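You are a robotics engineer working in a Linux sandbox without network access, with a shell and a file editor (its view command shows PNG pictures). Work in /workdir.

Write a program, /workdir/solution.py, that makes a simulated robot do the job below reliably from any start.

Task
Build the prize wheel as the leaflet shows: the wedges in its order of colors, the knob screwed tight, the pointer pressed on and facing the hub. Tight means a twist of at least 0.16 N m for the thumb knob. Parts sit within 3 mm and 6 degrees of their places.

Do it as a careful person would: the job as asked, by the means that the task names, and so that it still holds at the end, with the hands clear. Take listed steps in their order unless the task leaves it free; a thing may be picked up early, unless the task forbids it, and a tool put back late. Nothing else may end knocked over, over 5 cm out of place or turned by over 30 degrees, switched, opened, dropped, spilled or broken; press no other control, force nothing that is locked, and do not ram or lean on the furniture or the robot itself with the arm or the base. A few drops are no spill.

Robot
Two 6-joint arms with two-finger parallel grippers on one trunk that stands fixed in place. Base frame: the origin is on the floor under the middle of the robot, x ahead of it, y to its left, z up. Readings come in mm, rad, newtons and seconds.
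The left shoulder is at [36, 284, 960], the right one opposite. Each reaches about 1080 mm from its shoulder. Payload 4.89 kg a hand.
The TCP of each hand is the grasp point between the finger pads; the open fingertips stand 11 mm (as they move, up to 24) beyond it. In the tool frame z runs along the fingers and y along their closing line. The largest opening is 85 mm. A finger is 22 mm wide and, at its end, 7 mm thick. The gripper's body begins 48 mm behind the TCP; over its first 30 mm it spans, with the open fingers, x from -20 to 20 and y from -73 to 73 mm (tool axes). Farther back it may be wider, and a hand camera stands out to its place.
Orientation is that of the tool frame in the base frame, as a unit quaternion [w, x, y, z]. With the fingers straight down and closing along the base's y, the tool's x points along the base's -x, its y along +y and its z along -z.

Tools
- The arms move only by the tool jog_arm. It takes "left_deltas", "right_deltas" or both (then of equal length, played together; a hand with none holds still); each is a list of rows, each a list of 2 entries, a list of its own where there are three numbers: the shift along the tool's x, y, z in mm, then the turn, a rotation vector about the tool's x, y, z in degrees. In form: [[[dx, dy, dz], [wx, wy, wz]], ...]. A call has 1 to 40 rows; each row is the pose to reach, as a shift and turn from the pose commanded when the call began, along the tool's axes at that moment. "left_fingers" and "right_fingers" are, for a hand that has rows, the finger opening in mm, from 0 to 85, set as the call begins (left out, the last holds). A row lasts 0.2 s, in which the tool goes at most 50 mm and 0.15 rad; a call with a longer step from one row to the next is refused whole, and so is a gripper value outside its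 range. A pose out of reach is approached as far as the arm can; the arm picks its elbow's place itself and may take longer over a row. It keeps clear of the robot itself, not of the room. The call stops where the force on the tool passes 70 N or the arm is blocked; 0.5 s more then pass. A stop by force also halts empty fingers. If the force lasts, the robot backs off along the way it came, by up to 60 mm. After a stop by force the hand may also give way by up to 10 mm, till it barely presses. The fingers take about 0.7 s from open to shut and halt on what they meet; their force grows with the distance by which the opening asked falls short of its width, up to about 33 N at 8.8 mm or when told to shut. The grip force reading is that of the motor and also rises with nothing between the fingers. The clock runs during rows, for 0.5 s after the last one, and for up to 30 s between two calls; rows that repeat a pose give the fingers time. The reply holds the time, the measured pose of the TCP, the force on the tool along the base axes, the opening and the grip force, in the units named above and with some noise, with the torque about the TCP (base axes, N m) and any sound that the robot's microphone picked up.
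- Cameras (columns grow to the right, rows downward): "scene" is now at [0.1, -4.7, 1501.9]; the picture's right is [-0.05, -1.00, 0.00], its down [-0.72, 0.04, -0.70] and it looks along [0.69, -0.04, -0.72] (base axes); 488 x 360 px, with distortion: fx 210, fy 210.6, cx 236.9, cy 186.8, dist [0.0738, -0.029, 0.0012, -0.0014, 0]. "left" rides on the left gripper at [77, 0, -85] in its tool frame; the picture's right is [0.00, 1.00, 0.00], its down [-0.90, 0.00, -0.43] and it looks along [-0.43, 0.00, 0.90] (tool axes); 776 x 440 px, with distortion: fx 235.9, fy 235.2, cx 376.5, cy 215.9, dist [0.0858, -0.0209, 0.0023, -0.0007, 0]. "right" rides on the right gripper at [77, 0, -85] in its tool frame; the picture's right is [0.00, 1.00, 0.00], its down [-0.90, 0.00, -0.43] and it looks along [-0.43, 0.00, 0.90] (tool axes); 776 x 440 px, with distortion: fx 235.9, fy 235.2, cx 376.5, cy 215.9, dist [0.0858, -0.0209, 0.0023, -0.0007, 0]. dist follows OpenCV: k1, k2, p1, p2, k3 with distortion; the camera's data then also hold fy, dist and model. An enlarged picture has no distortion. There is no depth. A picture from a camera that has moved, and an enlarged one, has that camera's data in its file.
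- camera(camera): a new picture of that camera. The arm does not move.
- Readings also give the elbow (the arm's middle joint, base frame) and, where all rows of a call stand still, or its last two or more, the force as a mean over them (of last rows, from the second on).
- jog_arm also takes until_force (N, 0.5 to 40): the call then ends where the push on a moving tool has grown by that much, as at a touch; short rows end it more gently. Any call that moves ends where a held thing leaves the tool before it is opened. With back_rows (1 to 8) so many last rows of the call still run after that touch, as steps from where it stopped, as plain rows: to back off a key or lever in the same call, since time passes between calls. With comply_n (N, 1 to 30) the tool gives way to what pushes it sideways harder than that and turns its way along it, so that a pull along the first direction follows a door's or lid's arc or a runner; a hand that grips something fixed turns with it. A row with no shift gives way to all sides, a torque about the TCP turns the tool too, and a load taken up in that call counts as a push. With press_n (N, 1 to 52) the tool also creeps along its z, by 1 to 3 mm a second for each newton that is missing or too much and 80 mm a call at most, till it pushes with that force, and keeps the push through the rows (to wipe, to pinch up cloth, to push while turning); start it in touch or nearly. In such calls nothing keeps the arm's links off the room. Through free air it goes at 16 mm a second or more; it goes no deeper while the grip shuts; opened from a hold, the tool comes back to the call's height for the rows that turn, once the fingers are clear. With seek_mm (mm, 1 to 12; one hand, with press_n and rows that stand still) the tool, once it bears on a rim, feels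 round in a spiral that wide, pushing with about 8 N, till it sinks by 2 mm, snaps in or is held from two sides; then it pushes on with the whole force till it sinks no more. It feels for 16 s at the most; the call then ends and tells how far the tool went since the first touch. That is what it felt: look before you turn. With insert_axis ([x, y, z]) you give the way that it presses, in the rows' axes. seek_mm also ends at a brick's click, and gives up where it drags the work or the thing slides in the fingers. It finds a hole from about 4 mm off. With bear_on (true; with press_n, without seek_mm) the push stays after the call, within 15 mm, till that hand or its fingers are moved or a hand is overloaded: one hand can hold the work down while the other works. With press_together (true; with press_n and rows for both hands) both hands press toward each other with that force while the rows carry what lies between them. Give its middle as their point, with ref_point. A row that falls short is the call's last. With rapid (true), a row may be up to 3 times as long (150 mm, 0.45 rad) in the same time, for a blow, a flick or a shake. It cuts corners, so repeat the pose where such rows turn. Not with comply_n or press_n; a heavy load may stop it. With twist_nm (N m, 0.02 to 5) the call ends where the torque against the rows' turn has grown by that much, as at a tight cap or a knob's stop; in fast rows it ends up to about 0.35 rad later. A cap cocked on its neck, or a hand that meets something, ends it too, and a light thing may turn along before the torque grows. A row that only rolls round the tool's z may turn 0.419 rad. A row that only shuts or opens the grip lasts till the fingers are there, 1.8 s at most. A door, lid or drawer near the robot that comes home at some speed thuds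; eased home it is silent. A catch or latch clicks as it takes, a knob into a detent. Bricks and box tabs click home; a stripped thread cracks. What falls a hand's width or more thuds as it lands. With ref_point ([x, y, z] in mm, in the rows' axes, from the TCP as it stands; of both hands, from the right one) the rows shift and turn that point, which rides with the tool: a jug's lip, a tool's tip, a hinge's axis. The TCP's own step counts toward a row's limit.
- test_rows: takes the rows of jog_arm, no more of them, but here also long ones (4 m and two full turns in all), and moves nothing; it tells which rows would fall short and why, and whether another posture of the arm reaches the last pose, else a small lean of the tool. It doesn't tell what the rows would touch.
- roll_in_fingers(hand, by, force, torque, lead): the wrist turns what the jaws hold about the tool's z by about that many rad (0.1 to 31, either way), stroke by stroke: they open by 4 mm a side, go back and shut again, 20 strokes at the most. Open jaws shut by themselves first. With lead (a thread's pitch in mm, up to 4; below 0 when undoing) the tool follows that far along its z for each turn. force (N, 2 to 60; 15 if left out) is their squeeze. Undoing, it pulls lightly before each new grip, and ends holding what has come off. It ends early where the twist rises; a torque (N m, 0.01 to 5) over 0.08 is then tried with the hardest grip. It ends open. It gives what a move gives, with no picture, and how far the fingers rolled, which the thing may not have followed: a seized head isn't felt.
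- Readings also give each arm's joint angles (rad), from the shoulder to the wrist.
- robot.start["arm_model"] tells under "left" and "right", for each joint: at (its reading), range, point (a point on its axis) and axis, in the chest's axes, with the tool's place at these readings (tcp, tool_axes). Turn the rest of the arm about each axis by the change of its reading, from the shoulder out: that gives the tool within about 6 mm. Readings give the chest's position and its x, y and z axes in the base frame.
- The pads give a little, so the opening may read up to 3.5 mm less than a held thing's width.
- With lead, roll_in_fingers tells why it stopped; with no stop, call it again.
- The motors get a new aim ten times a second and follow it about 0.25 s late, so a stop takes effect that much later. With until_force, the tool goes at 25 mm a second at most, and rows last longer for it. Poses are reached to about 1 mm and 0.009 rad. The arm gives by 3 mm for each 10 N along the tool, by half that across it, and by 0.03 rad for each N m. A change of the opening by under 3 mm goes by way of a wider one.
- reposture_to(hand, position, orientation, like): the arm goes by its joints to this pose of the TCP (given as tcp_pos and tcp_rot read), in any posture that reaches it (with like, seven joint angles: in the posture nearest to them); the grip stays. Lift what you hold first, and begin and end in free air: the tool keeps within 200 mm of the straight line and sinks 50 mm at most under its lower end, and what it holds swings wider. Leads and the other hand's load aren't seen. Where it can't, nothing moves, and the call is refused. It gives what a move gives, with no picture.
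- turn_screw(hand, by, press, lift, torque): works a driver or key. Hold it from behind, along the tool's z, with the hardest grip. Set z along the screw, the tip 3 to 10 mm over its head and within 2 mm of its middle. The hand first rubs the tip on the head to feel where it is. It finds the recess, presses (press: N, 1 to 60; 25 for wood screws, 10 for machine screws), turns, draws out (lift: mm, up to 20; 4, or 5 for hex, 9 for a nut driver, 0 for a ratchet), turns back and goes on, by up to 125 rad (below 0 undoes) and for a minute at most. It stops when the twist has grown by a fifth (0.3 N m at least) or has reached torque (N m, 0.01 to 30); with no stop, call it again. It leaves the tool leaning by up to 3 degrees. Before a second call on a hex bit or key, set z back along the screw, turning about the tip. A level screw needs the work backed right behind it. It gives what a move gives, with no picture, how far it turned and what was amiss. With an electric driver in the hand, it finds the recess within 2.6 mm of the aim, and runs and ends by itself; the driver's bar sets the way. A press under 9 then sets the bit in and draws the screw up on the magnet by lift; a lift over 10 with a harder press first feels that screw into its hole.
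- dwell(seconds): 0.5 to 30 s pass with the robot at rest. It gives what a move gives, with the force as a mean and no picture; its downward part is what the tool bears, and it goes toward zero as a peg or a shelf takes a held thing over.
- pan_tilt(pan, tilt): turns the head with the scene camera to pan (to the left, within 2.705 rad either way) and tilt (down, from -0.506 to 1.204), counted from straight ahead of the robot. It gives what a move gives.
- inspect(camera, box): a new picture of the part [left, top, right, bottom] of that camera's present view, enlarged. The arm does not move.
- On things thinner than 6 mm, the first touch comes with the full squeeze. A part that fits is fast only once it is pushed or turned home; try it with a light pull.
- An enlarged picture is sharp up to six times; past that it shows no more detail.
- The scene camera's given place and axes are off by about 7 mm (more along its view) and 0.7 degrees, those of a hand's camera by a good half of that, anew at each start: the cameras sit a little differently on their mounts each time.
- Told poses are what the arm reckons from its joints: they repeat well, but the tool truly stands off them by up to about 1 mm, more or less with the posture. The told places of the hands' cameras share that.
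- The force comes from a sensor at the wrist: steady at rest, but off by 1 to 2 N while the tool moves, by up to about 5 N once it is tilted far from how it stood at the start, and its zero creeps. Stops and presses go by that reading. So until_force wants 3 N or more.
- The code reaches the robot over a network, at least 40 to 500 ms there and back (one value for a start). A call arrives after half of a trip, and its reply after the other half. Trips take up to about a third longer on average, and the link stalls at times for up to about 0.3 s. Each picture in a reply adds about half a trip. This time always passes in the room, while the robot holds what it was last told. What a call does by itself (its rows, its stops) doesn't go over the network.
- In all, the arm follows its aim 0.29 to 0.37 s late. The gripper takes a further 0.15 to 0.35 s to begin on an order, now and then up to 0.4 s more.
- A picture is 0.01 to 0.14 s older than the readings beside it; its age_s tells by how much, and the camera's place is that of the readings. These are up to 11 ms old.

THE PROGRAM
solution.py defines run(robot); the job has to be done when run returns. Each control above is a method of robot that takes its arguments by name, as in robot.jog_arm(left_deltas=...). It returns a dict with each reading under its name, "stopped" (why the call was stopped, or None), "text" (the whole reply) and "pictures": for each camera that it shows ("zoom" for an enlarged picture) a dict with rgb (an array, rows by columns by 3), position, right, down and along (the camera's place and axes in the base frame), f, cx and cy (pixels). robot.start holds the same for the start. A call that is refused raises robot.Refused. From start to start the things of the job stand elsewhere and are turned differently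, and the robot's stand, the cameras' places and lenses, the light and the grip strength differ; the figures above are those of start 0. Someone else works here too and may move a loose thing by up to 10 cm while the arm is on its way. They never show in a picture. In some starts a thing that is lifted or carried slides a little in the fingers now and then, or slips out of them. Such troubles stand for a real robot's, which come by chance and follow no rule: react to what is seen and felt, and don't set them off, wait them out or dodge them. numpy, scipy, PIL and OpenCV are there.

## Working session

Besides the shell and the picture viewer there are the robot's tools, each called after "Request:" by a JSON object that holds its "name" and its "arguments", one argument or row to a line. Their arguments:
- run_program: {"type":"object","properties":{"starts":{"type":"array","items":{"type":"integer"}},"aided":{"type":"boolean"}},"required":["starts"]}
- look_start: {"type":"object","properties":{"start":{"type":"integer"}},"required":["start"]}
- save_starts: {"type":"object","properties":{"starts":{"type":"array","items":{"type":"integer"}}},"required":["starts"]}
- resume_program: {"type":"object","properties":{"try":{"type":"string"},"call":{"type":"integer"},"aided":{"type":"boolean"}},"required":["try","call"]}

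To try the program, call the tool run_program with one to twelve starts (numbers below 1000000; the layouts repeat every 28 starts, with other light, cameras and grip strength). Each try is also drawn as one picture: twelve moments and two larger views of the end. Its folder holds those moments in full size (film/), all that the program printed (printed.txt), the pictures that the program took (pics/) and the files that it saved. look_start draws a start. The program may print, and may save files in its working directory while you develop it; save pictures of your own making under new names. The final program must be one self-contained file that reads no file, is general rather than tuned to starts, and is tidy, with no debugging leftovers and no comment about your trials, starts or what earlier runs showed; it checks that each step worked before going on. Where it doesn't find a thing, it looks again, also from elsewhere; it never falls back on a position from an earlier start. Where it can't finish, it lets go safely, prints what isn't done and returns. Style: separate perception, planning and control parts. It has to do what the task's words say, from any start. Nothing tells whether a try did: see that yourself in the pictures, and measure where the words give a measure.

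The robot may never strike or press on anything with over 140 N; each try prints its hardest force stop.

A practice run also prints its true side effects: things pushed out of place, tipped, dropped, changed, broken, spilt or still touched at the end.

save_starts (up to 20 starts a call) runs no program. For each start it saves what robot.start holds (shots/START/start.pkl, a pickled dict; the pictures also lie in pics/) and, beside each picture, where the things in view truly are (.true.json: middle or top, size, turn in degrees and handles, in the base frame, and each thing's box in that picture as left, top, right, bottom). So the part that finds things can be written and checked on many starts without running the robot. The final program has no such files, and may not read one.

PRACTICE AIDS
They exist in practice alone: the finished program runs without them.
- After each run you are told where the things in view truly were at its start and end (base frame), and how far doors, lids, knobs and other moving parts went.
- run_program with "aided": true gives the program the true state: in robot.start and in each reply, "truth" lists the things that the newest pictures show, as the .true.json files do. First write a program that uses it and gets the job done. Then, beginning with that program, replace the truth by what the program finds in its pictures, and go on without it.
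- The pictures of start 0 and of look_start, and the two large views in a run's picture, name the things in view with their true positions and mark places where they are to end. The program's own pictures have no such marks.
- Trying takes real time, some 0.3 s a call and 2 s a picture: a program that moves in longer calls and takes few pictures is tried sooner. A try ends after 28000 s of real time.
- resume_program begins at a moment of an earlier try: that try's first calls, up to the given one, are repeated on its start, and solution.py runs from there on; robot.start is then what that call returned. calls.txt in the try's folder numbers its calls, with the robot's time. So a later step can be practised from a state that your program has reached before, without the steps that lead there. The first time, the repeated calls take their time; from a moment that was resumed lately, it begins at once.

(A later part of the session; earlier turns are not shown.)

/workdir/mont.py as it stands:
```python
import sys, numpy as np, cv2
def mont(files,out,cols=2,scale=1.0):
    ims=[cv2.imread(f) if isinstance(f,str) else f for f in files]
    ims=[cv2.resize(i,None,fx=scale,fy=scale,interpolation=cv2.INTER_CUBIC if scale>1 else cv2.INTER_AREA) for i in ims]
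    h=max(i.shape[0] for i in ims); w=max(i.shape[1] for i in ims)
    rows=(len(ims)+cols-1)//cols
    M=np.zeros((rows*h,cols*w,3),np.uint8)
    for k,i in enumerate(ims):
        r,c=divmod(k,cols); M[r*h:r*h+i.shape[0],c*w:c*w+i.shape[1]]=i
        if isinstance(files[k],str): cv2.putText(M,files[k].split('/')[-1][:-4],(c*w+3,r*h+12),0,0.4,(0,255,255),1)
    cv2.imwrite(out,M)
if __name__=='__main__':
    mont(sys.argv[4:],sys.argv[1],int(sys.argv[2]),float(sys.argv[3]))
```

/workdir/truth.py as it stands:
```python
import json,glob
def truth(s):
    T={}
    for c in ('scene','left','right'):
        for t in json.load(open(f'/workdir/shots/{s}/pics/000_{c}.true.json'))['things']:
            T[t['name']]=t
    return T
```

```bash
cd /workdir && cat src/70_arm.py src/80_build.py
```

```text
# ======================================================================
# Control
# ======================================================================

TOUCH_FORCE = 5.0
PATCHES = np.array([[830, 460], [830, 0], [830, -460]])    # together all that the arms reach
PATCH_SIZE = (700, 580)


class Eye:
    """A camera, with what has been learnt of its mount and its colours."""

    def __init__(self, robot, name, carrier=np.eye(4)):
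        picture = robot.start["pictures"][name]
        self.robot, self.name, self.lens = robot, name, Lens(picture)
        self.bracket = inv(carrier) @ told_pose(picture)
        self.mount, self.balance = np.eye(4), np.ones(3)

    def look(self, points, carrier=np.eye(4)):
        """An enlarged view that takes in the points."""
        pixels = self.lens.project(apply(inv(carrier @ self.bracket @ self.mount), points))
        low = np.clip(pixels.min(0), 0, self.lens.size * 5 // 6)
        high = np.clip(pixels.max(0), low + 20, self.lens.size)
        reply = self.robot.inspect(camera=self.name, box=[int(edge) for edge in (*low, *high)])
        return View(reply["pictures"]["zoom"], self.mount, self.balance)


class Arm:
    """One arm with its gripper and its camera."""

    def __init__(self, robot, side, bench):
        self.robot, self.side, self.bench = robot, side, bench
        self.reply = robot.start
        self.aim = self.pose    # the commanded pose, from which rows count
        self.order = None       # the commanded opening
        self.load = None        # the part in the fingers
        self.hold = None        # its pose in the tool frame
        self.eye = Eye(robot, side, self.pose)

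    def reading(self, name):
        return np.array(self.reply[f"{self.side}_{name}"], float)

    @property
    def pose(self):
        rotation = Rotation.from_quat(np.roll(self.reading("tcp_rot"), -1))
        return pose(self.reading("tcp_pos"), rotation.as_matrix())

    @property
    def gap(self):
        return float(self.reading("finger_gap"))

    def look(self, points):
        tip = fingertip(self.gap)
        hand = solid(rectangle(42, 150), -80, tip - 38)
        for side in (1, -1):
            hand += solid(rectangle(25, 16) + [0, side * (self.gap / 2 + 7)], -40, tip + 1)
        return self.eye.look(points, self.pose).behind(hand.moved(self.pose).solids)

    def jog(self, tools, gap=None, **options):
        """One call, with a row for each pose."""
        rows = [step_of(inv(self.aim) @ tool).reshape(2, 3).tolist() for tool in tools]
        if gap not in (None, self.order):
            self.order = options[f"{self.side}_fingers"] = float(gap)
        self.reply = self.robot.jog_arm(**{f"{self.side}_deltas": rows}, **options)
        error = step_of(inv(tools[-1]) @ self.pose)
        arrived = not self.reply["stopped"] and norm(error) < 2
        self.aim = tools[-1] @ motion(error * (0.25 if arrived else 1))
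        if self.load:
            self.load.place = self.pose @ self.hold
            if abs(self.gap - self.load.kind.width + 1) > 4:
                self.load = None
                raise Setback("the fingers don't hold it")

    def follow(self, tools, gap=None, **options):
        """Runs through the poses. Tells whether nothing stopped it."""
        while tools:
            turns = [norm(step_of(inv(self.aim) @ tool)[3:]) for tool in tools[:40]]
            count = next((k + 1 for k, angle in enumerate(turns) if angle > 150), len(turns))
            self.jog(tools[:count], gap, **options)
            if self.reply["stopped"]:
                return False
            tools = tools[count:]
        return True

    def move(self, end, **options):
        return self.follow(glide(self.side, self.aim, end) + [end], **options)

    def lower(self, end, stride=5.0, beyond=0.0):
        """Sinks to the end, or that much beyond, unless it touches. Gives the height that is left."""
        self.follow(glide(self.side, self.aim, raised(end, -beyond), stride), until_force=TOUCH_FORCE)
        return self.pose[2, 3] - end[2, 3]

    def travel(self, end, gap=None):
        """Goes to the end by a clear route."""
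        balls = np.vstack([hand_balls(self.gap), hand_balls(gap or self.gap)])
        if self.load:
            balls = np.vstack([balls, load_balls(self.load.kind, self.hold)])
        route = plan_route(self.side, self.aim, end, balls, self.bench.all_but(self.load))
        self.follow(route, gap)
        if norm(step_of(inv(end) @ self.pose)) > 5:
            raise Setback(f"the {self.side} arm fell short ({self.reply['stopped']})")

    def grip(self, gap):
        self.jog([self.aim], gap)

    def release(self, gap):
        self.load = None
        self.grip(gap)

    def press(self, force, **options):
        down = self.aim[:3, :3].T @ -UP
        self.jog([self.aim] * 8, press_n=force, insert_axis=down.tolist(), **options)
        self.aim = self.pose


class Scout:
    """Keeps the bench up to date by looking."""

    def __init__(self, robot, bench):
        self.bench, self.scene = bench, Eye(robot, "scene")
        self.arms = {side: Arm(robot, side, bench) for side in SIDES}

    def park(self, but=None):
        for side, arm in self.arms.items():
            if side != but and apart(arm.pose, rest_pose(side)) > 10:
                arm.travel(rest_pose(side))

    def take_arm(self, side):
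        """One arm works at a time."""
        self.park(but=side)
        return self.arms[side]

    def nearest_arm(self, point):
        return self.take_arm("left" if point[1] > 0 else "right")

    def take_stock(self):
        """Finds the kit, reads the leaflet and calibrates the three cameras."""
        bench = self.bench
        self.park()
        self.scene.balance = self.scene.balance * colour_balance(*self.patch(PATCHES[1]))
        self.survey()
        self.place_leaflet()
        models = [self.calibrate_hand(side) for side in SIDES]
        found = self.survey(known=models)
        if not all(model in found for model in models):
            raise Setback("a part has gone out of sight")
        mount, places, loss = calibrate(list(found.items()), known=models)
        if loss > 0.4:
            raise Setback("the cameras disagree")
        self.scene.mount = mount
        for part, place in places.items():
            part.place = place
        self.place_leaflet()
        self.learn_order()

    def patch(self, centre):
        return self.scene.look(at_height(rectangle(*PATCH_SIZE) + centre, TABLE_Z)), centre

    def survey(self, known=()):
        """Looks over the table from the head. Parts that don't show keep their last places."""
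        bench, stand = self.bench, self.bench.stand
        self.park()
        patches = [self.patch(centre) for centre in PATCHES]
        found = {}
        for group in ([stand], [bench.disc], bench.parts):
            seen = find_parts(patches, [part for part in group if not part.fitted and part not in found])
            found |= seen
            for part in seen.keys() - known:
                if part is stand and len(bench.assembly) > 1:
                    bench.move_stand(min(both_ways(seen[part].on_table(STAND)),
                                         key=lambda way: abs(yaw_of(inv(stand.place) @ way))))
                else:
                    part.place = seen[part].on_table(part.kind)
            if stand not in found:
                raise Setback("the stand doesn't show")
            screens = solids_of(bench.assembly if stand in seen else seen)
            patches = [(view.behind(screens), centre) for view, centre in patches]
        if len(bench.assembly) == 1:
            bench.area = np.vstack([part.corners[:, :2] for part in found])
        return found

    def place_leaflet(self):
        behind = list(itertools.product((100, 450), (-330, 330), (0, 270)))
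        view = self.scene.look(self.bench.stand.place[:3, 3] + behind)
        self.bench.leaflet.place = find_leaflet(view, self.bench.stand.place)
        if self.bench.leaflet.place is None:
            raise Setback("the leaflet doesn't show")

    def learn_order(self):
        """Reads the wedges' pockets. The leaflet's steps fill them clockwise from its top left."""
        bench, place = self.bench, self.bench.leaflet.place
        page = apply(place, LEAFLET.shape.points)
        pockets = read_leaflet(self.scene.look(page), place, bench.wedges)
        if not pockets:
            arm = self.nearest_arm(place[:3, 3])
            arm.travel(plan_lookout(bench, arm.side, place[:3, 3], 240, lean=45))
            pockets = read_leaflet(arm.look(page), place, bench.wedges)
        if not pockets:
            raise Setback("the leaflet can't be read")
        bench.pockets = pockets
        bench.wedges.sort(key=lambda wedge: (3 * SECTOR - pockets[wedge]) % 360)
        print("Leaflet, clockwise:", ", ".join(wedge.name for wedge in bench.wedges))

    def calibrate_hand(self, side):
        """Looks at a near, sharp-edged part from several sides. Gives that part."""
        bench, arm = self.bench, self.take_arm(side)
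        model = min((part for part in bench.all_but() if part.kind in (DISC, WEDGE)),
                    key=lambda part: norm(part.place[:3, 3] - base_of(side)))
        sightings = []
        for distance, swivel, lean in ((150, 0, 0), (70, -90, 0), (70, 0, -20), (70, 90, 0), (90, 0, 25)):
            centre = model.place[:3, 3]
            arm.travel(plan_lookout(bench, side, centre + 20 * UP, distance, swivel, lean), 85)
            if not sightings:
                around = arm.look(widened(model.corners, 200))
                arm.eye.balance = arm.eye.balance * colour_balance(around, centre[:2])
            sightings.append((model, self.sight(arm, model, 25 if sightings else 130)))
            model.place = sightings[-1][1].on_table(model.kind)
        mount, places, loss = calibrate(sightings)
        if loss > 0.4:
            raise Setback(f"the {side} camera's views disagree")
        arm.eye.mount, model.place = mount, places[model]
        return model

    def sight(self, arm, part, reach=15, heights=(TABLE_Z,)):
        """Finds a part anew near its last place, with a hand's camera."""
        view = arm.look(widened(part.corners, reach)).behind(solids_of(self.bench.assembly))
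        sighting = recognise(view, part, reach, heights)
        if sighting is None:
            raise Setback(f"the {part.name} is not where it was")
        part.place = sighting.place
        return sighting

    def scour(self, part):
        """Searches with the hands' cameras, around the part's last place and then all over."""
        area = self.bench.area
        spots = [] if part.place is None else [part.place[:2, 3], part.place[:2, 3] + [60, 0]]
        spots += itertools.product(*(np.arange(axis.min() + 60, axis.max(), 190) for axis in area.T))
        for spot in spots:
            arm = self.nearest_arm(spot)
            part.place = upright(*spot, TABLE_Z)
            try:
                arm.travel(plan_lookout(self.bench, arm.side, part.place[:3, 3], 190), 85)
                return self.sight(arm, part, 110, TABLE_Z + np.arange(0, 70, 9))
            except Setback:
                part.place = None
        raise Setback(f"the {part.name} is nowhere to be seen")

    def sight_load(self, arm):
        """Measures how the part now sits in the fingers."""
        part = arm.load
        view = arm.look(widened(part.corners, 6))
        place, support = measure(view, part.kind.shape, part.place)
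        if support < 0.5:
            raise Setback("it has shifted too far in the fingers")
        part.place = part.kind.twin(place, part.place)
        arm.hold = inv(arm.pose) @ part.place

    def sight_work(self, arm, part):
        """Measures the wheel, or the stand, that the part is to go on."""
        bench = self.bench
        on_wheel = part.kind in (WEDGE, COVER, KNOB)
        group = bench.wheel if on_wheel else [bench.stand]
        others = [thing for thing in (*bench.assembly, part) if thing not in group]
        view = arm.look(widened(group[0].corners, 6)).behind(solids_of(others))
        place, support = recognise_group(view, group)
        if support < 0.5:
            raise Setback("the stand or the wheel has moved")
        (bench.move_wheel if on_wheel else bench.move_stand)(place)


ATTEMPTS = 6
KNOB_TWIST = 0.28       # N m; safely over the 0.16 that counts as tight
THREAD_LENGTH = 7.5     # the knob's way down from where its thread takes


class Builder:
    """Carries out the leaflet's steps."""

    def __init__(self, robot):
        self.troubles = (Setback, robot.Refused)
        self.bench = Bench()
        self.scout = Scout(robot, self.bench)

    def build(self):
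        try:
            self.persist("kit", self.scout.take_stock)
            for part in self.bench.loose:
                self.persist(part.name, functools.partial(self.install, part),
                             functools.partial(self.regroup, part))
                print(f"Fitted: {part.name}")
        except self.troubles as trouble:
            print(f"Giving up: {trouble}")
        self.withdraw()
        missing = ", ".join(part.name for part in self.bench.loose)
        print(f"Not fitted: {missing}" if missing else "The prize wheel is complete.")

    def persist(self, subject, step, recover=None):
        for attempt in range(ATTEMPTS):
            try:
                if attempt and recover:
                    recover()
                return step()
            except self.troubles as trouble:
                print(f"Trouble with the {subject}: {trouble}")
        raise Setback(f"{ATTEMPTS} attempts with the {subject} failed")

    def regroup(self, part):
        """Empties the hands and finds out where everything is now."""
        for arm in self.scout.arms.values():
            self.empty(arm)
        self.scout.survey()
        self.scout.scour(part)

    def withdraw(self):
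        for arm in self.scout.arms.values():
            try:
                self.empty(arm)
                arm.travel(rest_pose(arm.side), 85)
            except self.troubles as trouble:
                print(f"The {arm.side} hand could not withdraw: {trouble}")

    def empty(self, arm):
        if arm.load and not self.is_on(arm.load):
            self.set_down(arm, plan_set_down(self.bench, arm.side, arm.load, arm.hold))
        elif arm.reading("grasp_force") > 2:
            arm.release(min(arm.gap + 14, 85))

    def install(self, part):
        if part.place is None:
            self.scout.scour(part)
        if not self.is_on(part):
            arm, goal = self.fetch(part)
            self.insert(arm, part, goal)
            if part.kind is POINTER:
                self.press_home(arm)
            self.let_go(arm, part)
        if not self.is_on(part):
            raise Setback("it doesn't sit right")
        if part.kind is KNOB:
            self.screw(part)
        part.place, part.fitted = self.bench.seat(part) @ turn(z=self.offset(part)[5]), True

    def offset(self, part):
        """The part's shift and turn from its seat."""
        return step_of(inv(part.kind.twin(self.bench.seat(part), part.place)) @ part.place)

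    def is_on(self, part):
        """Whether the part sits in its place; for the knob, whether it sits on its thread."""
        offset = self.offset(part)
        if part.kind is KNOB:
            offset[[2, 5]] = max(offset[2] - THREAD_LENGTH, 0), 0
        return norm(offset[:2]) < 2.5 and abs(offset[2]) < 2 and norm(offset[3:]) < 4

    def approach(self, part, plan):
        """Brings an open hand round the part, looking first. Gives the arm and the planned move."""
        hover = hover_for(part.kind)
        for _ in range(3):
            move, expected = plan(self.bench, part), part.place
            arm = self.scout.take_arm(move.side)
            arm.travel(raised(expected @ move.grasp, hover), opening_for(part.kind))
            self.scout.sight(arm, part)
            if norm(step_of(inv(expected) @ part.place)) < 5:
                arm.move(raised(part.place @ move.grasp, hover - 18))
                if arm.lower(part.place @ move.grasp) > 2:
                    raise Setback("the fingers met something")
                return arm, move
        raise Setback("it doesn't stay put")

    def fetch(self, part):
        """Picks the part up in a grasp that serves at its seat. Gives the arm and the goal."""
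        for _ in range(3):
            arm, move = self.approach(part, plan_move)
            arm.load, arm.hold = part, inv(move.grasp)
            arm.grip(0)
            if not arm.move(raised(arm.aim, 12), until_force=10):
                arm.release(opening_for(part.kind))
                raise Setback("it doesn't lift freely")
            if apart(move.goal, self.bench.seat(part)) < 1:
                return arm, move.goal
            self.set_down(arm, move.goal)
        raise Setback("no grasp gets it to its seat")

    def set_down(self, arm, goal):
        arm.travel(raised(goal @ inv(arm.hold), 20))
        arm.lower(goal @ inv(arm.hold), stride=3, beyond=5)
        self.let_go(arm, arm.load)

    def let_go(self, arm, part):
        """Opens, rises and looks where the part has stayed."""
        arm.release(opening_for(part.kind))
        arm.move(raised(arm.aim, hover_for(part.kind)))
        self.scout.sight(arm, part)

    def insert(self, arm, part, goal):
        """Lines the held part up over its seat by eye, and slides it down by feel."""
        def home():
            return part.kind.twin(self.bench.seat(part), goal) @ inv(arm.hold)

        for _ in range(4):
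            expected = home()
            arm.travel(raised(expected, max(part.kind.entry + 18, 38)))
            self.scout.sight_load(arm)
            if part.kind is not DISC:   # which hides the stand
                self.scout.sight_work(arm, part)
            if norm(step_of(inv(expected) @ home())) < 6:
                arm.move(raised(home(), max(part.kind.entry + 5, 14)))
                if self.slide_down(arm, home()[2, 3] + THREAD_LENGTH * (part.kind is KNOB)):
                    return
        raise Setback("it doesn't go down to its seat")

    def slide_down(self, arm, z):
        """Lowers the tool to a height, feeling round where it catches. Tells whether it got there."""
        for seeks in range(3):
            if seeks:
                arm.press(8, seek_mm=3)
            if arm.lower(raised(arm.aim, z - arm.aim[2, 3]), stride=3, beyond=2.5) < 1.8:
                return True
        return False

    def press_home(self, arm):
        """Presses the pointer on and tries it with a light pull."""
        seated = arm.aim
        arm.press(20)
        arm.move(seated)
        if arm.follow(glide(arm.side, seated, raised(seated, 2.5), 0.5), until_force=3):
            raise Setback("it came off at a light pull")
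        arm.move(seated)

    def screw(self, knob):
        for _ in range(8):
            self.run_down(knob)
            if self.tighten(knob):
                if self.offset(knob)[2] > 2.5:
                    raise Setback("it binds before it is down")
                return
        raise Setback("it doesn't get tight")

    def run_down(self, knob):
        """Turns the knob in long strokes with a light grip, till it resists or should be down."""
        arm, stroke = self.approach(knob, plan_stroke)
        angle = SECTOR * (round(-yaw_of(inv(knob.place) @ stroke.goal) / SECTOR) % 8)
        stride = 23 if tilt_of(stroke.grasp) > 178 else 12
        while True:
            start = arm.aim
            arm.grip(KNOB.width - 4)
            free = arm.follow(helix(start, knob.place, angle, stride), rapid=True, twist_nm=0.1)
            sunk = THREAD_PITCH * angle / 360 * free
            knob.place = raised(knob.place, -sunk)
            if not free or self.offset(knob)[2] < -1:
                break
            arm.grip(opening_for(KNOB))
            arm.follow([raised(tool, -sunk) for tool in helix(arm.aim, knob.place, -angle, stride)],
                       rapid=True)
        knob.place = raised(knob.place, max(-self.offset(knob)[2], 0))
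        self.let_go(arm, knob)

    def tighten(self, knob):
        """Turns on in small steps with the hardest grip. Tells whether the twist was reached."""
        def twist():
            readings = []
            for _ in range(2):
                arm.jog([arm.aim] * 2)
                readings.append(arm.reading("wrist_torque")[2])
            return np.mean(readings)

        arm, _ = self.approach(knob, plan_stroke)
        idle, reached = twist(), 0.0
        arm.grip(0)
        for tool in helix(arm.aim, knob.place, 45, 3):
            arm.jog([tool] * 2)
            if arm.reading("wrist_torque")[2] - idle > KNOB_TWIST:
                reached = twist() - idle
                if reached > KNOB_TWIST:
                    print(f"The knob took a twist of {reached:.2f} N m")
                    break
        self.let_go(arm, knob)
        return reached > KNOB_TWIST


def run(robot):
    Builder(robot).build()
```

```bash
cd /workdir && cat dev/hook.py dev/util.py dev/edit.py dev/p1.py; ls runs | tail -20
```

```text
# ---------------- development hook ----------------
import pickle, time, traceback, sys, base64, zlib
np.set_printoptions(precision=1, suppress=True, linewidth=200)
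_OFF = {'stand': -20, 'wedge': 24.5, 'pointer': 17}
_T = {}; _N = [0]; _LOG = []; _B = []
_print = print
def log(*a): _LOG.append(' '.join(str(x) for x in a))
def print(*a): log('##', *a); (None if str(a[0]).startswith(('Fitted', 'Leaflet')) else _print(_N[0], *a))
def _flush(): open('log.txt', 'w').write('\n'.join(_LOG) + '\n')
def _true(part):
    for n, t in _T.items():
        if part.name in n and 'centre' in t:
            P = upright(*t['centre'][:2], t['foot_top_z'][0], t['yaw']) @ shift(_OFF.get(n.split()[1], 0))
            return 'err %s tilt %s' % (step_of(inv(part.kind.twin(P, part.place)) @ part.place), t.get('tilt'))
    return ''
def _p(M): return '%s y%.1f t%.1f' % (M[:3, 3], yaw_of(M), tilt_of(M))
class _Robot:
    def __init__(s, r): s.r = r; s.start = dict(r.start); s.Refused = r.Refused
    def __getattr__(s, name):
        def call(**k):
            r = getattr(s.r, name)(**k); _N[0] += 1
            tr = r.get('truth')
            if tr: _T.update({t['name']: t for t in (tr['things'] if isinstance(tr, dict) else tr)})
            if name == 'jog_arm':
                d = 'left' if 'left_deltas' in k else 'right'
                log('  %d %.0fs %s n%d' % (_N[0], r['time'], d[0], len(k[d + '_deltas'])), ' '.join('%s=%s' % (a.split('_')[a.endswith('fingers')], b) for a, b in k.items() if 'deltas' not in a and 'axis' not in a),
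                    np.array(r[d + '_tcp_pos']), 'F', np.array(r[d + '_wrist_force']), 'Mz', r[d + '_wrist_torque'][2], 'g', r[d + '_finger_gap'], r[d + '_grasp_force'], 'j6 %.0f' % np.degrees(r[d + '_joint angles'][-1]), r.get('heard') or '', (r['stopped'] or '')[:90])
            return r
        return call
def _draw(view, shape, place, tag):
    img = np.ascontiguousarray(view.image[:, :, ::-1]).astype(np.uint8); m = match_edges(view, shape, place, 0.7)
    if len(m.points):
        ok = m.found & (np.abs(m.misses(place)) < max(1, .5 * m.px_per_mm))
        for p, o in zip(view.project(apply(place, m.points)), ok): cv2.circle(img, tuple(np.round(p * 8).astype(int).tolist()), 10, (255, 255, 0) if o else (255, 0, 255), -1, cv2.LINE_AA, 3)
    cv2.imwrite('o%03d_%s.jpg' % (_N[0], tag.replace(' ', '_')), img)
def _wrap(owner, name, after):
    old = owner[name] if isinstance(owner, dict) else getattr(owner, name)
    def new(*a, **k):
        t = time.process_time(); r = old(*a, **k); after(r, time.process_time() - t, *a); return r
    owner.__setitem__(name, new) if isinstance(owner, dict) else setattr(owner, name, new)
def _a_rec(r, t, view, part, *a):
    if r is None: log(_N[0], 'sight', part.name, 'NONE %.1fs' % t, _p(part.place), _true(part)); _draw(view, part.kind.shape, part.place, 'none_' + part.name); return
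    q = copy.copy(part); q.place = r.place; free = fit(view, part.kind.shape, r.place, ANY_WAY, (1.2, .7))[0]
    log(_N[0], 'sight', part.name, _p(r.place), 'sup %.2f col %.2f' % (r.support, colour_doubt(view, part, r.place)), 'moved', step_of(inv(part.place) @ r.place), 'free', step_of(inv(r.place) @ free)[2:5], _true(q), '%.1fs' % t); _draw(view, part.kind.shape, r.place, part.name)
def _a_grp(r, t, view, group):
    q = copy.copy(group[0]); q.place = r[0]
    log(_N[0], 'group', q.name, _p(r[0]), 'sup %.2f' % r[1], 'moved', (r[0] - group[0].place)[:2, 3], _true(q), '%.1fs' % t); _draw(view, shape_of(group, group[0].place), r[0], 'group')
def _a_mea(r, t, view, shape, exp):
    if sys._getframe(2).f_code.co_name == 'sight_load':
        free = fit(view, shape, r[0], ANY_WAY, (1.2, .7))[0]
        log(_N[0], 'load', step_of(inv(exp) @ r[0]), 'sup %.2f' % r[1], 'free', step_of(inv(exp) @ free)); _draw(view, shape, r[0], 'load')
def _a_cal(r, t, *a): log('calib', np.round(step_of(r[0]), 2).tolist(), 'loss %.2f %.1fs' % (r[2], t))
def _a_sur(r, t, sc, *a):
    log('survey %.1fs' % t, 'missing', [p.name for p in sc.bench.loose if p not in r])
    for p, s in r.items(): log('   ', p.name, _p(p.place), 'sup %.2f merit %.2f doubt %.2f' % (s.support, s.merit, s.doubt(p)), _true(p))
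def _state(*a):
    b = _B[0]; B = b.bench
    st = dict(parts={p.name: (p.place, p.fitted, B.pockets.get(p)) for p in [B.leaflet, B.stand] + B.parts}, area=cv2.convexHull(np.float32(B.area))[:, 0].astype(float), order=[w.name for w in B.wedges], n=_N[0],
              eyes={e.name: {k: (v.__dict__ if k == 'lens' else v) for k, v in e.__dict__.items() if k != 'robot'} for e in [b.scout.scene] + [x.eye for x in b.scout.arms.values()]})
    pickle.dump(st, open('state%03d.pkl' % _N[0], 'wb')); log('STATE', _N[0]); _flush()
def _a_stock(r, t, sc):
    log('stock', 'leaflet', _p(sc.bench.leaflet.place), 'bal', sc.scene.balance, [a.eye.balance for a in sc.arms.values()])
    for p in sc.bench.all_but(sc.bench.leaflet): log('   ', p.name, _p(p.place), _true(p))
    _state()
def _a_plan(r, t, b, part): log('plan', part.name, r.side, 'lean %.0f head %.0f cost %.0f' % (180 - tilt_of(r.grasp), bearing(-r.grasp[:2, 0]), r.cost), _p(r.goal), '%.1fs' % t)
G = globals()
for _n, _f in (('recognise', _a_rec), ('recognise_group', _a_grp), ('measure', _a_mea), ('calibrate', _a_cal), ('plan_move', _a_plan), ('plan_stroke', _a_plan)): _wrap(G, _n, _f)
_wrap(Scout, 'survey', _a_sur); _wrap(Scout, 'take_stock', _a_stock); _wrap(Builder, 'install', _state)
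RESUME = None
def extra(b): pass
def run(robot):
    R = _Robot(robot); t0 = time.time()
    if RESUME:
        st = pickle.loads(zlib.decompress(base64.b64decode(RESUME))); _N[0] = st['n']
        R.start = dict(R.dwell(seconds=0.5)); R.start['pictures'] = {n: R.camera(camera=n)['pictures'][n] for n in st['eyes']}
    b = Builder(R); _B.append(b)
    if RESUME:
        B = b.bench; B.area = st['area']; B.wedges.sort(key=lambda w: st['order'].index(w.name))
        for p in [B.leaflet, B.stand] + B.parts:
            p.place, p.fitted, k = st['parts'][p.name]
            if k is not None: B.pockets[p] = k
        for e in [b.scout.scene] + [x.eye for x in b.scout.arms.values()]: e.mount, e.balance = st['eyes'][e.name]['mount'], st['eyes'][e.name]['balance']
        b.scout.take_stock = lambda: None
    try: extra(b); b.build()
    except Exception: print(traceback.format_exc()[-900:])
    finally: _print('calls', _N[0], 'cpu %.0f wall %.0f' % (time.process_time(), time.time() - t0)); _flush()
import json,glob,cv2,numpy as np,sys
sys.path.insert(0,'/workdir')
from mont import mont
from truth import truth
def load(f):
    f=f[:-4] if f.endswith('.png') else f
    d=json.load(open(f+'.json')); d['rgb']=cv2.imread(f+'.png')[:,:,::-1].copy()
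    for k in ('position','right','down','along'): d[k]=np.array(d[k])
    return d
def src(*pre):
    return ''.join(open(f).read() for f in sorted(glob.glob('/workdir/src/*.py')) if not pre or f.split('/')[-1][:2] in pre)
def overlay(G,view,shape,place,img=None,s=2):
    if img is None: img=cv2.resize(view.image[:,:,::-1].astype(np.uint8),None,fx=s,fy=s,interpolation=cv2.INTER_CUBIC)
    m=G['match_edges'](view,shape,place,0.7)
    if len(m.points):
        px=view.project(G['apply'](place,m.points)); ok=m.found&(np.abs(m.misses(place))<max(1,.5*m.px_per_mm))
        for p,o in zip(px,ok): cv2.circle(img,tuple(np.round(((p+.5)*s-.5)*8).astype(int).tolist()),10,(255,255,0) if o else (255,0,255),-1,cv2.LINE_AA,3)
    return img
def edit(p,*pairs):
    p='/workdir/'+p; s=open(p).read()
    for a,b in pairs:
        assert s.count(a)==1,(p,a,s.count(a)); s=s.replace(a,b)
    open(p,'w').write(s)
from util import *
import time,pickle
exec(src('10','20','60'))
np.set_printoptions(precision=1,suppress=True,linewidth=160)
OFF={'stand':-20,'wedge':24.5,'pointer':17}
def tplace(t): return upright(*t['centre'][:2],740,t['yaw'])@shift(OFF.get(t['name'].split()[1],0))
def tbench(s):
    T=truth(s); b=Bench()
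    for p in [b.stand]+b.parts:
        p.place=tplace([t for n,t in T.items() if p.name in n][0])
    b.leaflet.place=pickle.load(open('/workdir/dev/leaf.pkl','rb'))[s]
    b.area=np.vstack([p.corners[:,:2] for p in [b.stand]+b.parts])
    o='yellow blue white red orange black green purple'.split()
    b.wedges.sort(key=lambda w:o.index(w.name.split()[0])); b.pockets={w:135-45*k for k,w in enumerate(b.wedges)}
    return b
if __name__=='__main__':
  for s in map(int,sys.argv[1:]) if sys.argv[1:] else range(28):
    b=tbench(s); t0=time.time(); out=[]; at={k:rest_pose(k) for k in SIDES}; rows=0; worst=0
    for p in b.parts:
        txt=p.name[:3]
        try:
          for k in range(3):
            m=plan_move(b,p); seat=b.seat(p); final=apart(m.goal,seat)<1
            txt+=' %s%d'%(m.side[0].upper(),round(180-tilt_of(m.grasp)))
            r=plan_route(m.side,at[m.side],raised(p.place@m.grasp,p.kind.height-p.kind.tip_height+25),hand_balls(opening_for(p.kind)),b.all_but())
            balls=np.vstack([hand_balls(p.kind.width),np.c_[apply(inv(m.grasp),p.kind.corners),np.full(len(p.kind.corners),2)]])
            r2=plan_route(m.side,raised(p.place@m.grasp,15),raised(m.goal@m.grasp,max(p.kind.entry+14,38) if final else 25),balls,b.all_but(p))
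            for q in (r,r2):
                for a,c in zip(q,q[1:]): worst=max(worst,norm(step_of(inv(a)@c)[3:]))
            rows+=len(r)+len(r2); at={k:rest_pose(k) for k in SIDES}; at[m.side]=raised(r2[-1],10)
            p.place=seat if final else m.goal
            if final: p.fitted=True; break
        except Setback as e: txt+=' FAIL '+str(e); p.place=b.seat(p); p.fitted=True
        if txt[3:]!=(' R0' if p.kind is WEDGE else ' L0'): out.append(txt)
    print(s,'%.0fs'%(time.time()-t0),rows,'%.1f'%worst,' | '.join(out))
002_start1
003_start0
006_start0
007_start0
008_start0
008_start14
008_start18
008_start20
008_start28
008_start3
009_start0
010_start0
010_start11
010_start24
010_start6
```

```bash
cd /workdir && ls runs/010_start0 | head -50; ls runs/010_start0/pics | wc -l; ls runs/010_start0/pics | head -20; grep -n "sight\|load\|group\|calib" runs/010_start0/log.txt | head -40 | cut -c1-230
```

```text
calls.txt
film
film.png
log.txt
o010_none_disc.jpg
o019_none_disc.jpg
o028_disc.jpg
o030_disc.jpg
o032_disc.jpg
o034_none_disc.jpg
o043_disc.jpg
o045_disc.jpg
o047_disc.jpg
o049_none_disc.jpg
o058_none_disc.jpg
o067_disc.jpg
o069_disc.jpg
o071_disc.jpg
o073_none_disc.jpg
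pics
printed.txt
solution.py
108
000_left.json
000_left.png
000_right.json
000_right.png
000_scene.json
000_scene.png
004_zoom.json
004_zoom.png
005_zoom.json
005_zoom.png
006_zoom.json
006_zoom.png
007_zoom.json
007_zoom.png
008_zoom.json
008_zoom.png
011_zoom.json
011_zoom.png
012_zoom.json
012_zoom.png
19:10 sight disc NONE 0.4s [782.1 223.4 740. ] y43.8 t0.0 err [-1.6 -6.2  0.   0.   0.  -0.2] tilt 0
38:19 sight disc NONE 0.5s [782.1 223.4 740. ] y43.8 t0.0 err [-1.7 -6.2  0.   0.   0.  -0.2] tilt 0
57:28 sight disc [776.8 235.3 736.8] y44.0 t0.0 sup 0.63 col 0.10 moved [ 4.4 12.2 -3.2  0.   0.   0.2] free [-0.5 -0.6  0.8] err [ 2.8  6.  -3.2  0.   0.   0. ] tilt 0 0.5s
59:30 sight disc [777.  228.5 740. ] y44.0 t0.0 sup 0.72 col 0.10 moved [-4.1 -5.7  0.   0.   0.   0. ] free [-0.4  0.1  0.3] err [-1.8  1.   0.   0.   0.   0. ] tilt 0 0.3s
61:32 sight disc [777.3 232.1 731.3] y44.0 t0.0 sup 0.94 col 0.10 moved [ 2.7  2.4 -8.7  0.   0.  -0. ] free [-0.6  0.8 -0.1] err [ 0.9  3.4 -8.7  0.   0.  -0. ] tilt 0 0.1s
63:34 sight disc NONE 0.4s [776.4 232.2 740. ] y44.0 t0.0 err [ 0.4  4.1  0.   0.   0.  -0. ] tilt 0
82:43 sight disc [776.8 235.4 736.5] y44.0 t0.0 sup 0.61 col 0.10 moved [ 4.5 12.3 -3.5  0.   0.   0.2] free [-0.4 -0.5  0.9] err [ 2.9  6.1 -3.5  0.   0.   0. ] tilt 0 0.5s
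84:45 sight disc [776.9 228.4 740. ] y44.0 t0.0 sup 0.72 col 0.10 moved [-4.2 -5.9  0.   0.   0.   0. ] free [-0.5  0.1  0.3] err [-1.9  1.   0.   0.   0.   0. ] tilt 0 0.3s
86:47 sight disc [776.9 232.  731.3] y44.0 t0.0 sup 0.96 col 0.10 moved [ 2.6  2.6 -8.7  0.   0.  -0. ] free [-0.6  0.8 -0.1] err [ 0.6  3.6 -8.7  0.   0.   0. ] tilt 0 0.1s
88:49 sight disc NONE 0.3s [776.1 232.1 740. ] y44.0 t0.0 err [0.1 4.3 0.  0.  0.  0. ] tilt 0
107:58 sight disc NONE 0.4s [782.1 223.4 740. ] y43.8 t0.0 err [-1.6 -6.2  0.   0.   0.  -0.2] tilt 0
126:67 sight disc [776.5 235.5 737. ] y44.0 t0.0 sup 0.60 col 0.10 moved [ 5.8 11.5 -3.   0.   0.  -0.2] free [-0.6 -0.5  0.9] err [ 2.8  6.4 -3.   0.   0.  -0. ] tilt 0 0.5s
128:69 sight disc [776.8 228.2 740. ] y44.0 t0.0 sup 0.72 col 0.10 moved [-4.4 -6.2  0.   0.   0.   0. ] free [-0.5  0.2  0.3] err [-2.1  0.9  0.   0.   0.   0. ] tilt 0 0.2s
130:71 sight disc [777.1 232.1 731.2] y44.0 t0.0 sup 0.94 col 0.10 moved [ 3.   2.7 -8.8  0.   0.  -0. ] free [-0.6  0.8 -0.1] err [ 0.8  3.6 -8.8  0.   0.   0. ] tilt 0 0.1s
132:73 sight disc NONE 0.3s [776.2 232.2 740. ] y44.0 t0.0 err [0.2 4.3 0.  0.  0.  0. ] tilt 0
```

```bash
cd /workdir && for s in 6 11 24; do echo == $s; ls runs/010_start$s/o*.jpg | wc -l;  ls runs/010_start$s/pics | wc -l; done; cat runs/010_start24/pics/011_zoom.json; echo; grep "sight\|load\|group\|calib\|##" runs/010_start24/log.txt | head -60 | cut -c1-200; cat mont.py truth.py
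```

```text
== 6
38
136
== 11
88
284
== 24
109
308
{"position": [664.7, -46.1, 994.6], "right": [0.6071, 0.7947, -0.0009], "down": [0.7168, -0.5471, 0.4322], "along": [0.3429, -0.2631, -0.9017], "f": 316.4, "cx": 357.0, "cy": 277.0, "age_s": 0.046}
10 sight white wedge [ 717.  -105.9  738.1] y-101.7 t0.0 sup 0.79 col 0.36 moved [14.9 -5.4 -1.9  0.   0.   0.2] free [-0.5  1.   0.5] err [-0.   0.1 -1.9  0.   0.   0.3] tilt 0 0.8s
12 sight white wedge [ 718.2 -107.   737.5] y-101.7 t0.0 sup 0.97 col 0.35 moved [ 1.   1.8 -2.5  0.   0.  -0. ] free [-0.3  0.2  0.3] err [ 0.7  1.4 -2.5  0.   0.   0.3] tilt 0 0.1s
14 sight white wedge [ 716.5 -105.4  737.8] y-101.7 t0.0 sup 0.94 col 0.36 moved [-2.4 -1.4 -2.2  0.   0.   0. ] free [ 0.5 -0.7 -0.8] err [-0.5 -0.5 -2.2  0.   0.   0.3] tilt 0 0.1s
16 sight white wedge [ 718.2 -104.1  737.5] y-101.8 t0.0 sup 0.97 col 0.34 moved [-1.6  1.9 -2.5  0.   0.  -0.1] free [-0.  -0.3 -0.2] err [-2.1  0.9 -2.5  0.   0.   0.2] tilt 0 0.1s
18 sight white wedge [ 718.7 -106.5  736.5] y-101.6 t0.0 sup 0.97 col 0.33 moved [ 2.9  0.5 -3.5  0.   0.   0.1] free [ 0.   0.  -0.3] err [ 0.1  1.9 -3.5  0.   0.   0.4] tilt 0 0.1s
calib [0.17, 3.13, -2.09, 0.33, 0.22, -0.34] loss 0.05 0.1s
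22 sight yellow wedge [ 721.4 -350.8  730. ] y-118.7 t0.0 sup 0.95 col 0.08 moved [ 10.7   2.7 -10.    0.    0.    0.4] free [-0.6  1.5 -0. ] err [ -3.5   2.9 -10.    0.    0.    0.3] tilt 0 0.8s
24 sight yellow wedge [ 716.2 -348.5  730.3] y-118.6 t0.0 sup 0.97 col 0.13 moved [-1.6 -3.  -9.7  0.   0.   0.1] free [-0.7 -0.8  0.5] err [-3.  -2.7 -9.7  0.   0.   0.4] tilt 0 0.1s
26 sight yellow wedge [ 717.7 -351.   729.6] y-118.6 t0.0 sup 0.95 col 0.07 moved [ -3.1  -0.1 -10.4   0.    0.    0. ] free [-0.2  1.8  0.1] err [ -1.5  -0.2 -10.4   0.    0.    0.4] tilt 0 0.1s
28 sight yellow wedge [ 718.4 -355.5  729.7] y-118.6 t0.0 sup 0.97 col 0.12 moved [  1.8   3.7 -10.3   0.    0.    0. ] free [-0.1  0.2  0.1] err [  2.1   2.6 -10.3   0.    0.    0.4] tilt 0 0.1s
30 sight yellow wedge [ 724.6 -350.4  732.2] y-118.6 t0.0 sup 0.97 col 0.07 moved [-4.8  5.9 -7.8  0.   0.  -0.1] free [-0.2  0.2  0. ] err [-5.4  5.6 -7.8  0.   0.   0.4] tilt 0 0.1s
calib [1.31, 1.14, -10.56, 0.04, -0.6, 1.06] loss 0.12 0.1s
calib [5.66, 4.85, 2.42, -0.09, 0.42, -0.11] loss 0.00 1.2s
## Leaflet, clockwise: yellow wedge, blue wedge, white wedge, red wedge, orange wedge, black wedge, green wedge, purple wedge
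38 sight collar [691.1 303.4 740. ] y-6.4 t0.0 sup 1.00 col 0.30 moved [-1.2  0.3  0.   0.   0.   0. ] free [ 0.6 -0.5 -0.3] err [ 1.1  0.5  0.   0.   0.  -0. ] tilt 0 0.1s
44 load [ 0.2  0.3  0.   0.  -0.   0.8] sup 1.00 free [ 0.1  0.2  0.6  0.1 -0.7  0.2]
45 group stand [846.1 146.5 740. ] y-92.6 t0.0 sup 0.90 moved [-1.9  0.1] err [-0.6  1.   0.   0.   0.   0.4] tilt 0 0.4s
50 sight collar [846.4 146.2 759.8] y-18.1 t0.2 sup 0.96 col 0.31 moved [ 0.2 -0.2 -0.  -0.  -0.   0. ] free [ 1.  -0.4 -0.1] err [ 1.3  0.6 -0.2 -0.1 -0.1 -0. ] tilt 0 0.1s
## Fitted: collar
52 sight disc [917.7 414.9 740. ] y27.7 t0.0 sup 0.87 col 0.10 moved [-1.1  0.9  0.   0.   0.   0.4] free [ 0.7  0.1 -0. ] err [ 0.6 -0.4  0.   0.   0.   0.7] tilt 0 0.1s
58 load [-0.3 -0.3  0.  -0.   0.  -0.6] sup 0.49 free [-0.1  0.3  1.2 -0.  -0.1  0. ]
## Trouble with the disc: it has shifted too far in the fingers
63 sight disc [870.4 364.4 740. ] y-0.1 t0.0 sup 0.76 col 0.10 moved [ 0.3 -0.2  0.4 -0.1  0.  -0.1] free [0.8 0.  0. ] err [ 0.4  0.4  0.   0.   0.  -0.1] tilt 0 0.2s
69 sight disc [870.3 364.4 740. ] y-0.0 t0.0 sup 0.97 col 0.10 moved [-1.1  0.6  0.   0.   0.  -0. ] free [1.  0.2 0. ] err [ 0.3  0.4  0.   0.   0.  -0. ] tilt 0 0.1s
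71 sight disc [870.4 364.4 740. ] y-0.1 t0.0 sup 0.80 col 0.10 moved [ 0.  0.  0.  0.  0. -0.] free [0.7 0.1 0. ] err [ 0.4  0.4  0.   0.   0.  -0.1] tilt 0 0.1s
77 load [-0.5  0.5 -3.6  0.  -0.  -1. ] sup 0.97 free [-0.5  0.5 -3.7  0.1  0.3 -1. ]
84 sight disc [845.7 146.7 770.8] y-3.4 t0.6 sup 0.87 col 0.10 moved [-0.  -0.   0.  -0.  -0.  -0.1] free [0.3 0.3 0.5] err [ 0.7 -0.3  0.8 -0.3 -0.6  0.6] tilt 0 0.1s
## Fitted: disc
86 sight yellow wedge [ 718.2 -352.2  740. ] y-118.3 t0.0 sup 0.97 col 0.35 moved [-0.1  0.7  0.   0.   0.   0.8] free [-0.4 -0.2 -0.3] err [-0.8  0.9 -0.   0.   0.   0.7] tilt 0 0.0s
93 load [ 2.2  0.7 -0.7  1.8 -5.2  2. ] sup 0.93 free [ 2.2  0.7 -0.7  1.8 -5.2  2. ]
94 group disc [846.1 145.7 770. ] y-93.4 t0.0 sup 0.93 moved [-1.4 -0.6] err [1.2 1.2 0.  0.  0.  0.6] tilt 0 0.1s
96 load [-0.1 -0.3 -0.  -0.   0.   1.5] sup 0.99 free [ 0.5  0.  -0.1  0.7 -0.8  1. ]
97 group disc [846.1 146.1 770. ] y-93.4 t0.0 sup 0.87 moved [0.1 0.4] err [0.8 1.2 0.  0.  0.  0.6] tilt 0 0.1s
102 sight yellow wedge [907.6 199.9 776.3] y41.1 t0.4 sup 0.97 col 0.40 moved [-1.5 -0.6  1.7 -0.  -0.  -0.7] free [-0.   0.3  0.5] err [ 0.7 -0.9  0.3 -0.4 -0.2  0.1] tilt 0 0.0s
## Fitted: yellow wedge
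105 sight blue wedge [ 991.9 -247.2  740. ] y-114.6 t0.0 sup 0.97 col 0.02 moved [-2.1 -4.6  0.   0.   0.  -1.2] free [-0.5  0.1  0.6] err [-2.  -1.4 -0.   0.   0.  -1.6] tilt 0 0.1s
107 sight blue wedge [ 991.7 -246.9  740. ] y-114.7 t0.0 sup 0.98 col 0.02 moved [-0.2 -0.4  0.   0.   0.  -0.1] free [-0.7  0.1  0.6] err [-2.2 -1.7 -0.   0.   0.  -1.7] tilt 0 0.1s
113 load [-0.9  1.1 -0.   0.  -0.   0.2] sup 0.88 free [-0.4  4.  -0.9  0.6  0.4  1.6]
114 group disc [843.8 148.2 770. ] y-93.5 t0.0 sup 0.49 moved [-2.4  2.1] err [-2.1 -1.4  0.   0.   0.   0.5] tilt 0 0.2s
## Trouble with the blue wedge: the stand or the wheel has moved
119 sight blue wedge [ 990.3 -205.6  740.5] y-0.5 t0.4 sup 0.88 col 0.03 moved [-0.4  0.   0.   0.  -0.  -0.5] free [-1.2  0.5  0.9] err [-2.2 -1.3  0.5  0.1 -0.3 -2.5] tilt 0 0.1s
125 sight blue wedge [ 992.3 -203.5  740. ] y0.7 t0.0 sup 0.95 col 0.04 moved [-1.9  1.9  0.   0.   0.   0.7] free [-0.3  0.3 -0.5] err [-0.1  0.6  0.   0.   0.  -1.3] tilt 0 0.0s
127 sight blue wedge [ 990.3 -203.1  740. ] y0.8 t0.0 sup 0.90 col 0.03 moved [-2.   0.4  0.   0.   0.   0.1] free [-0.8  0.6 -0.2] err [-2.1  1.1  0.   0.   0.  -1.2] tilt 0 0.1s
133 load [-1.2  0.8  0.   0.  -0.   0.3] sup 0.86 free [ 0.4  2.2 -0.9  0.7 -1.2 -0.7]
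134 group disc [843.6 149.3 770. ] y-95.1 t0.0 sup 0.78 moved [-4.2  3.1] err [-3.2 -1.6  0.   0.   0.  -1.1] tilt 0 0.2s
139 sight blue wedge [926.5 143.7 775.2] y-4.1 t0.4 sup 0.99 col 0.04 moved [-0.5  1.5  0.  -0.  -0.   0.9] free [0.1 0.3 0.2] err [-1.1  0.9 -0.8  0.4 -0.1 -1.1] tilt 0 0.0s
## Fitted: blue wedge
142 sight white wedge [ 718.5 -105.5  740. ] y-101.4 t0.0 sup 0.97 col 0.31 moved [0.  0.6 0.  0.  0.  0.6] free [ 0.2 -0.3 -0.1] err [-0.8  1.5 -0.   0.   0.   0.6] tilt 0 0.1s
148 load [-0.1  0.2  0.   0.  -0.   1.7] sup 0.99 free [ 0.5  0.1 -1.  -0.2 -1.7  1.7]
149 group disc [845. 146. 770.] y-92.8 t0.0 sup 0.59 moved [ 1.3 -3.3] err [ 0.  -0.   0.   0.   0.   0.2] tilt 0 0.2s
154 sight white wedge [900.8  85.1 775. ] y-47.8 t0.2 sup 0.77 col 0.32 moved [ 0.3  0.5  0.  -0.  -0.  -0.1] free [ 1.4 -0.1  0.3] err [ 0.8 -0.2 -1.   0.1  0.2  0.2] tilt 0 0.2s
## Fitted: white wedge
157 sight red wedge [ 853.  -214.8  740. ] y-145.4 t0.0 sup 0.95 col 0.04 moved [ 0.4 -2.   0.   0.   0.  -0.8] free [-0.6  0.1  0.2] err [-0.2 -0.6  0.   0.   0.  -1.4] tilt 0 0.1s
163 load [ 0.8 -3.2  7.2  2.4 -1.2 -0.4] sup 0.99 free [ 1.  -3.4  7.9  2.6 -1.1 -0.3]
164 group disc [845.9 147.4 770. ] y-94.2 t0.0 sup 0.97 moved [0.9 1.5] err [-0.5  0.8  0.   0.   0.  -1.2] tilt 0 0.1s
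166 load [ 0.2  0.2 -0.  -0.  -0.  -0.1] sup 0.99 free [ 0.4 -0.   0.6 -0.  -0.  -0.1]
167 group disc [846.1 147.6 770. ] y-94.2 t0.0 sup 0.97 moved [0.2 0.1] err [-0.6  1.   0.   0.   0.  -1.2] tilt 0 0.1s
175 load [-0.2  0.6  0.  -0.  -0.  -0.6] sup 0.99 free [-0.4  0.8  0.1  0.9  0.8 -0.4]
176 group disc [846.7 146.9 770. ] y-92.9 t0.0 sup 0.98 moved [ 0.7 -0.6] err [-1.   0.7  0.   0.   0.  -0.9] tilt 0 0.1s
184 load [-0.2 -0.1  0.   0.   0.   1.4] sup 0.99 free [-0.4  0.1  0.4  1.5  0.8  1.6]
import sys, numpy as np, cv2
def mont(files,out,cols=2,scale=1.0):
    ims=[cv2.imread(f) if isinstance(f,str) else f for f in files]
    ims=[cv2.resize(i,None,fx=scale,fy=scale,interpolation=cv2.INTER_CUBIC if scale>1 else cv2.INTER_AREA) for i in ims]
    h=max(i.shape[0] for i in ims); w=max(i.shape[1] for i in ims)
    rows=(len(ims)+cols-1)//cols
    M=np.zeros((rows*h,cols*w,3),np.uint8)
    for k,i in enumerate(ims):
        r,c=divmod(k,cols); M[r*h:r*h+i.shape[0],c*w:c*w+i.shape[1]]=i
        if isinstance(files[k],str): cv2.putText(M,files[k].split('/')[-1][:-4],(c*w+3,r*h+12),0,0.4,(0,255,255),1)
    cv2.imwrite(out,M)
if __name__=='__main__':
    mont(sys.argv[4:],sys.argv[1],int(sys.argv[2]),float(sys.argv[3]))
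import json,glob
def truth(s):
    T={}
    for c in ('scene','left','right'):
        for t in json.load(open(f'/workdir/shots/{s}/pics/000_{c}.true.json'))['things']:
            T[t['name']]=t
    return T
```

```bash
cd /workdir && ls runs/010_start24/pics | sed -n 40,60p | tr '\n' ' '; python3 mont.py /tmp/m.png 3 0.62 runs/010_start24/o044_load.jpg runs/010_start24/o077_load.jpg runs/010_start24/o093_load.jpg runs/010_start24/o163_load.jpg runs/010_start24/o164_group.jpg runs/010_start24/pics/000_left.png
```

```text
037_zoom.png 040_zoom.json 040_zoom.png 041_zoom.json 041_zoom.png 042_zoom.json 042_zoom.png 043_zoom.json 043_zoom.png 045_zoom.json 045_zoom.png 047_zoom.json 047_zoom.png 055_zoom.json 055_zoom.png 056_zoom.json 056_zoom.png 062_zoom.json 062_zoom.png 065_zoom.json 065_zoom.png 
```

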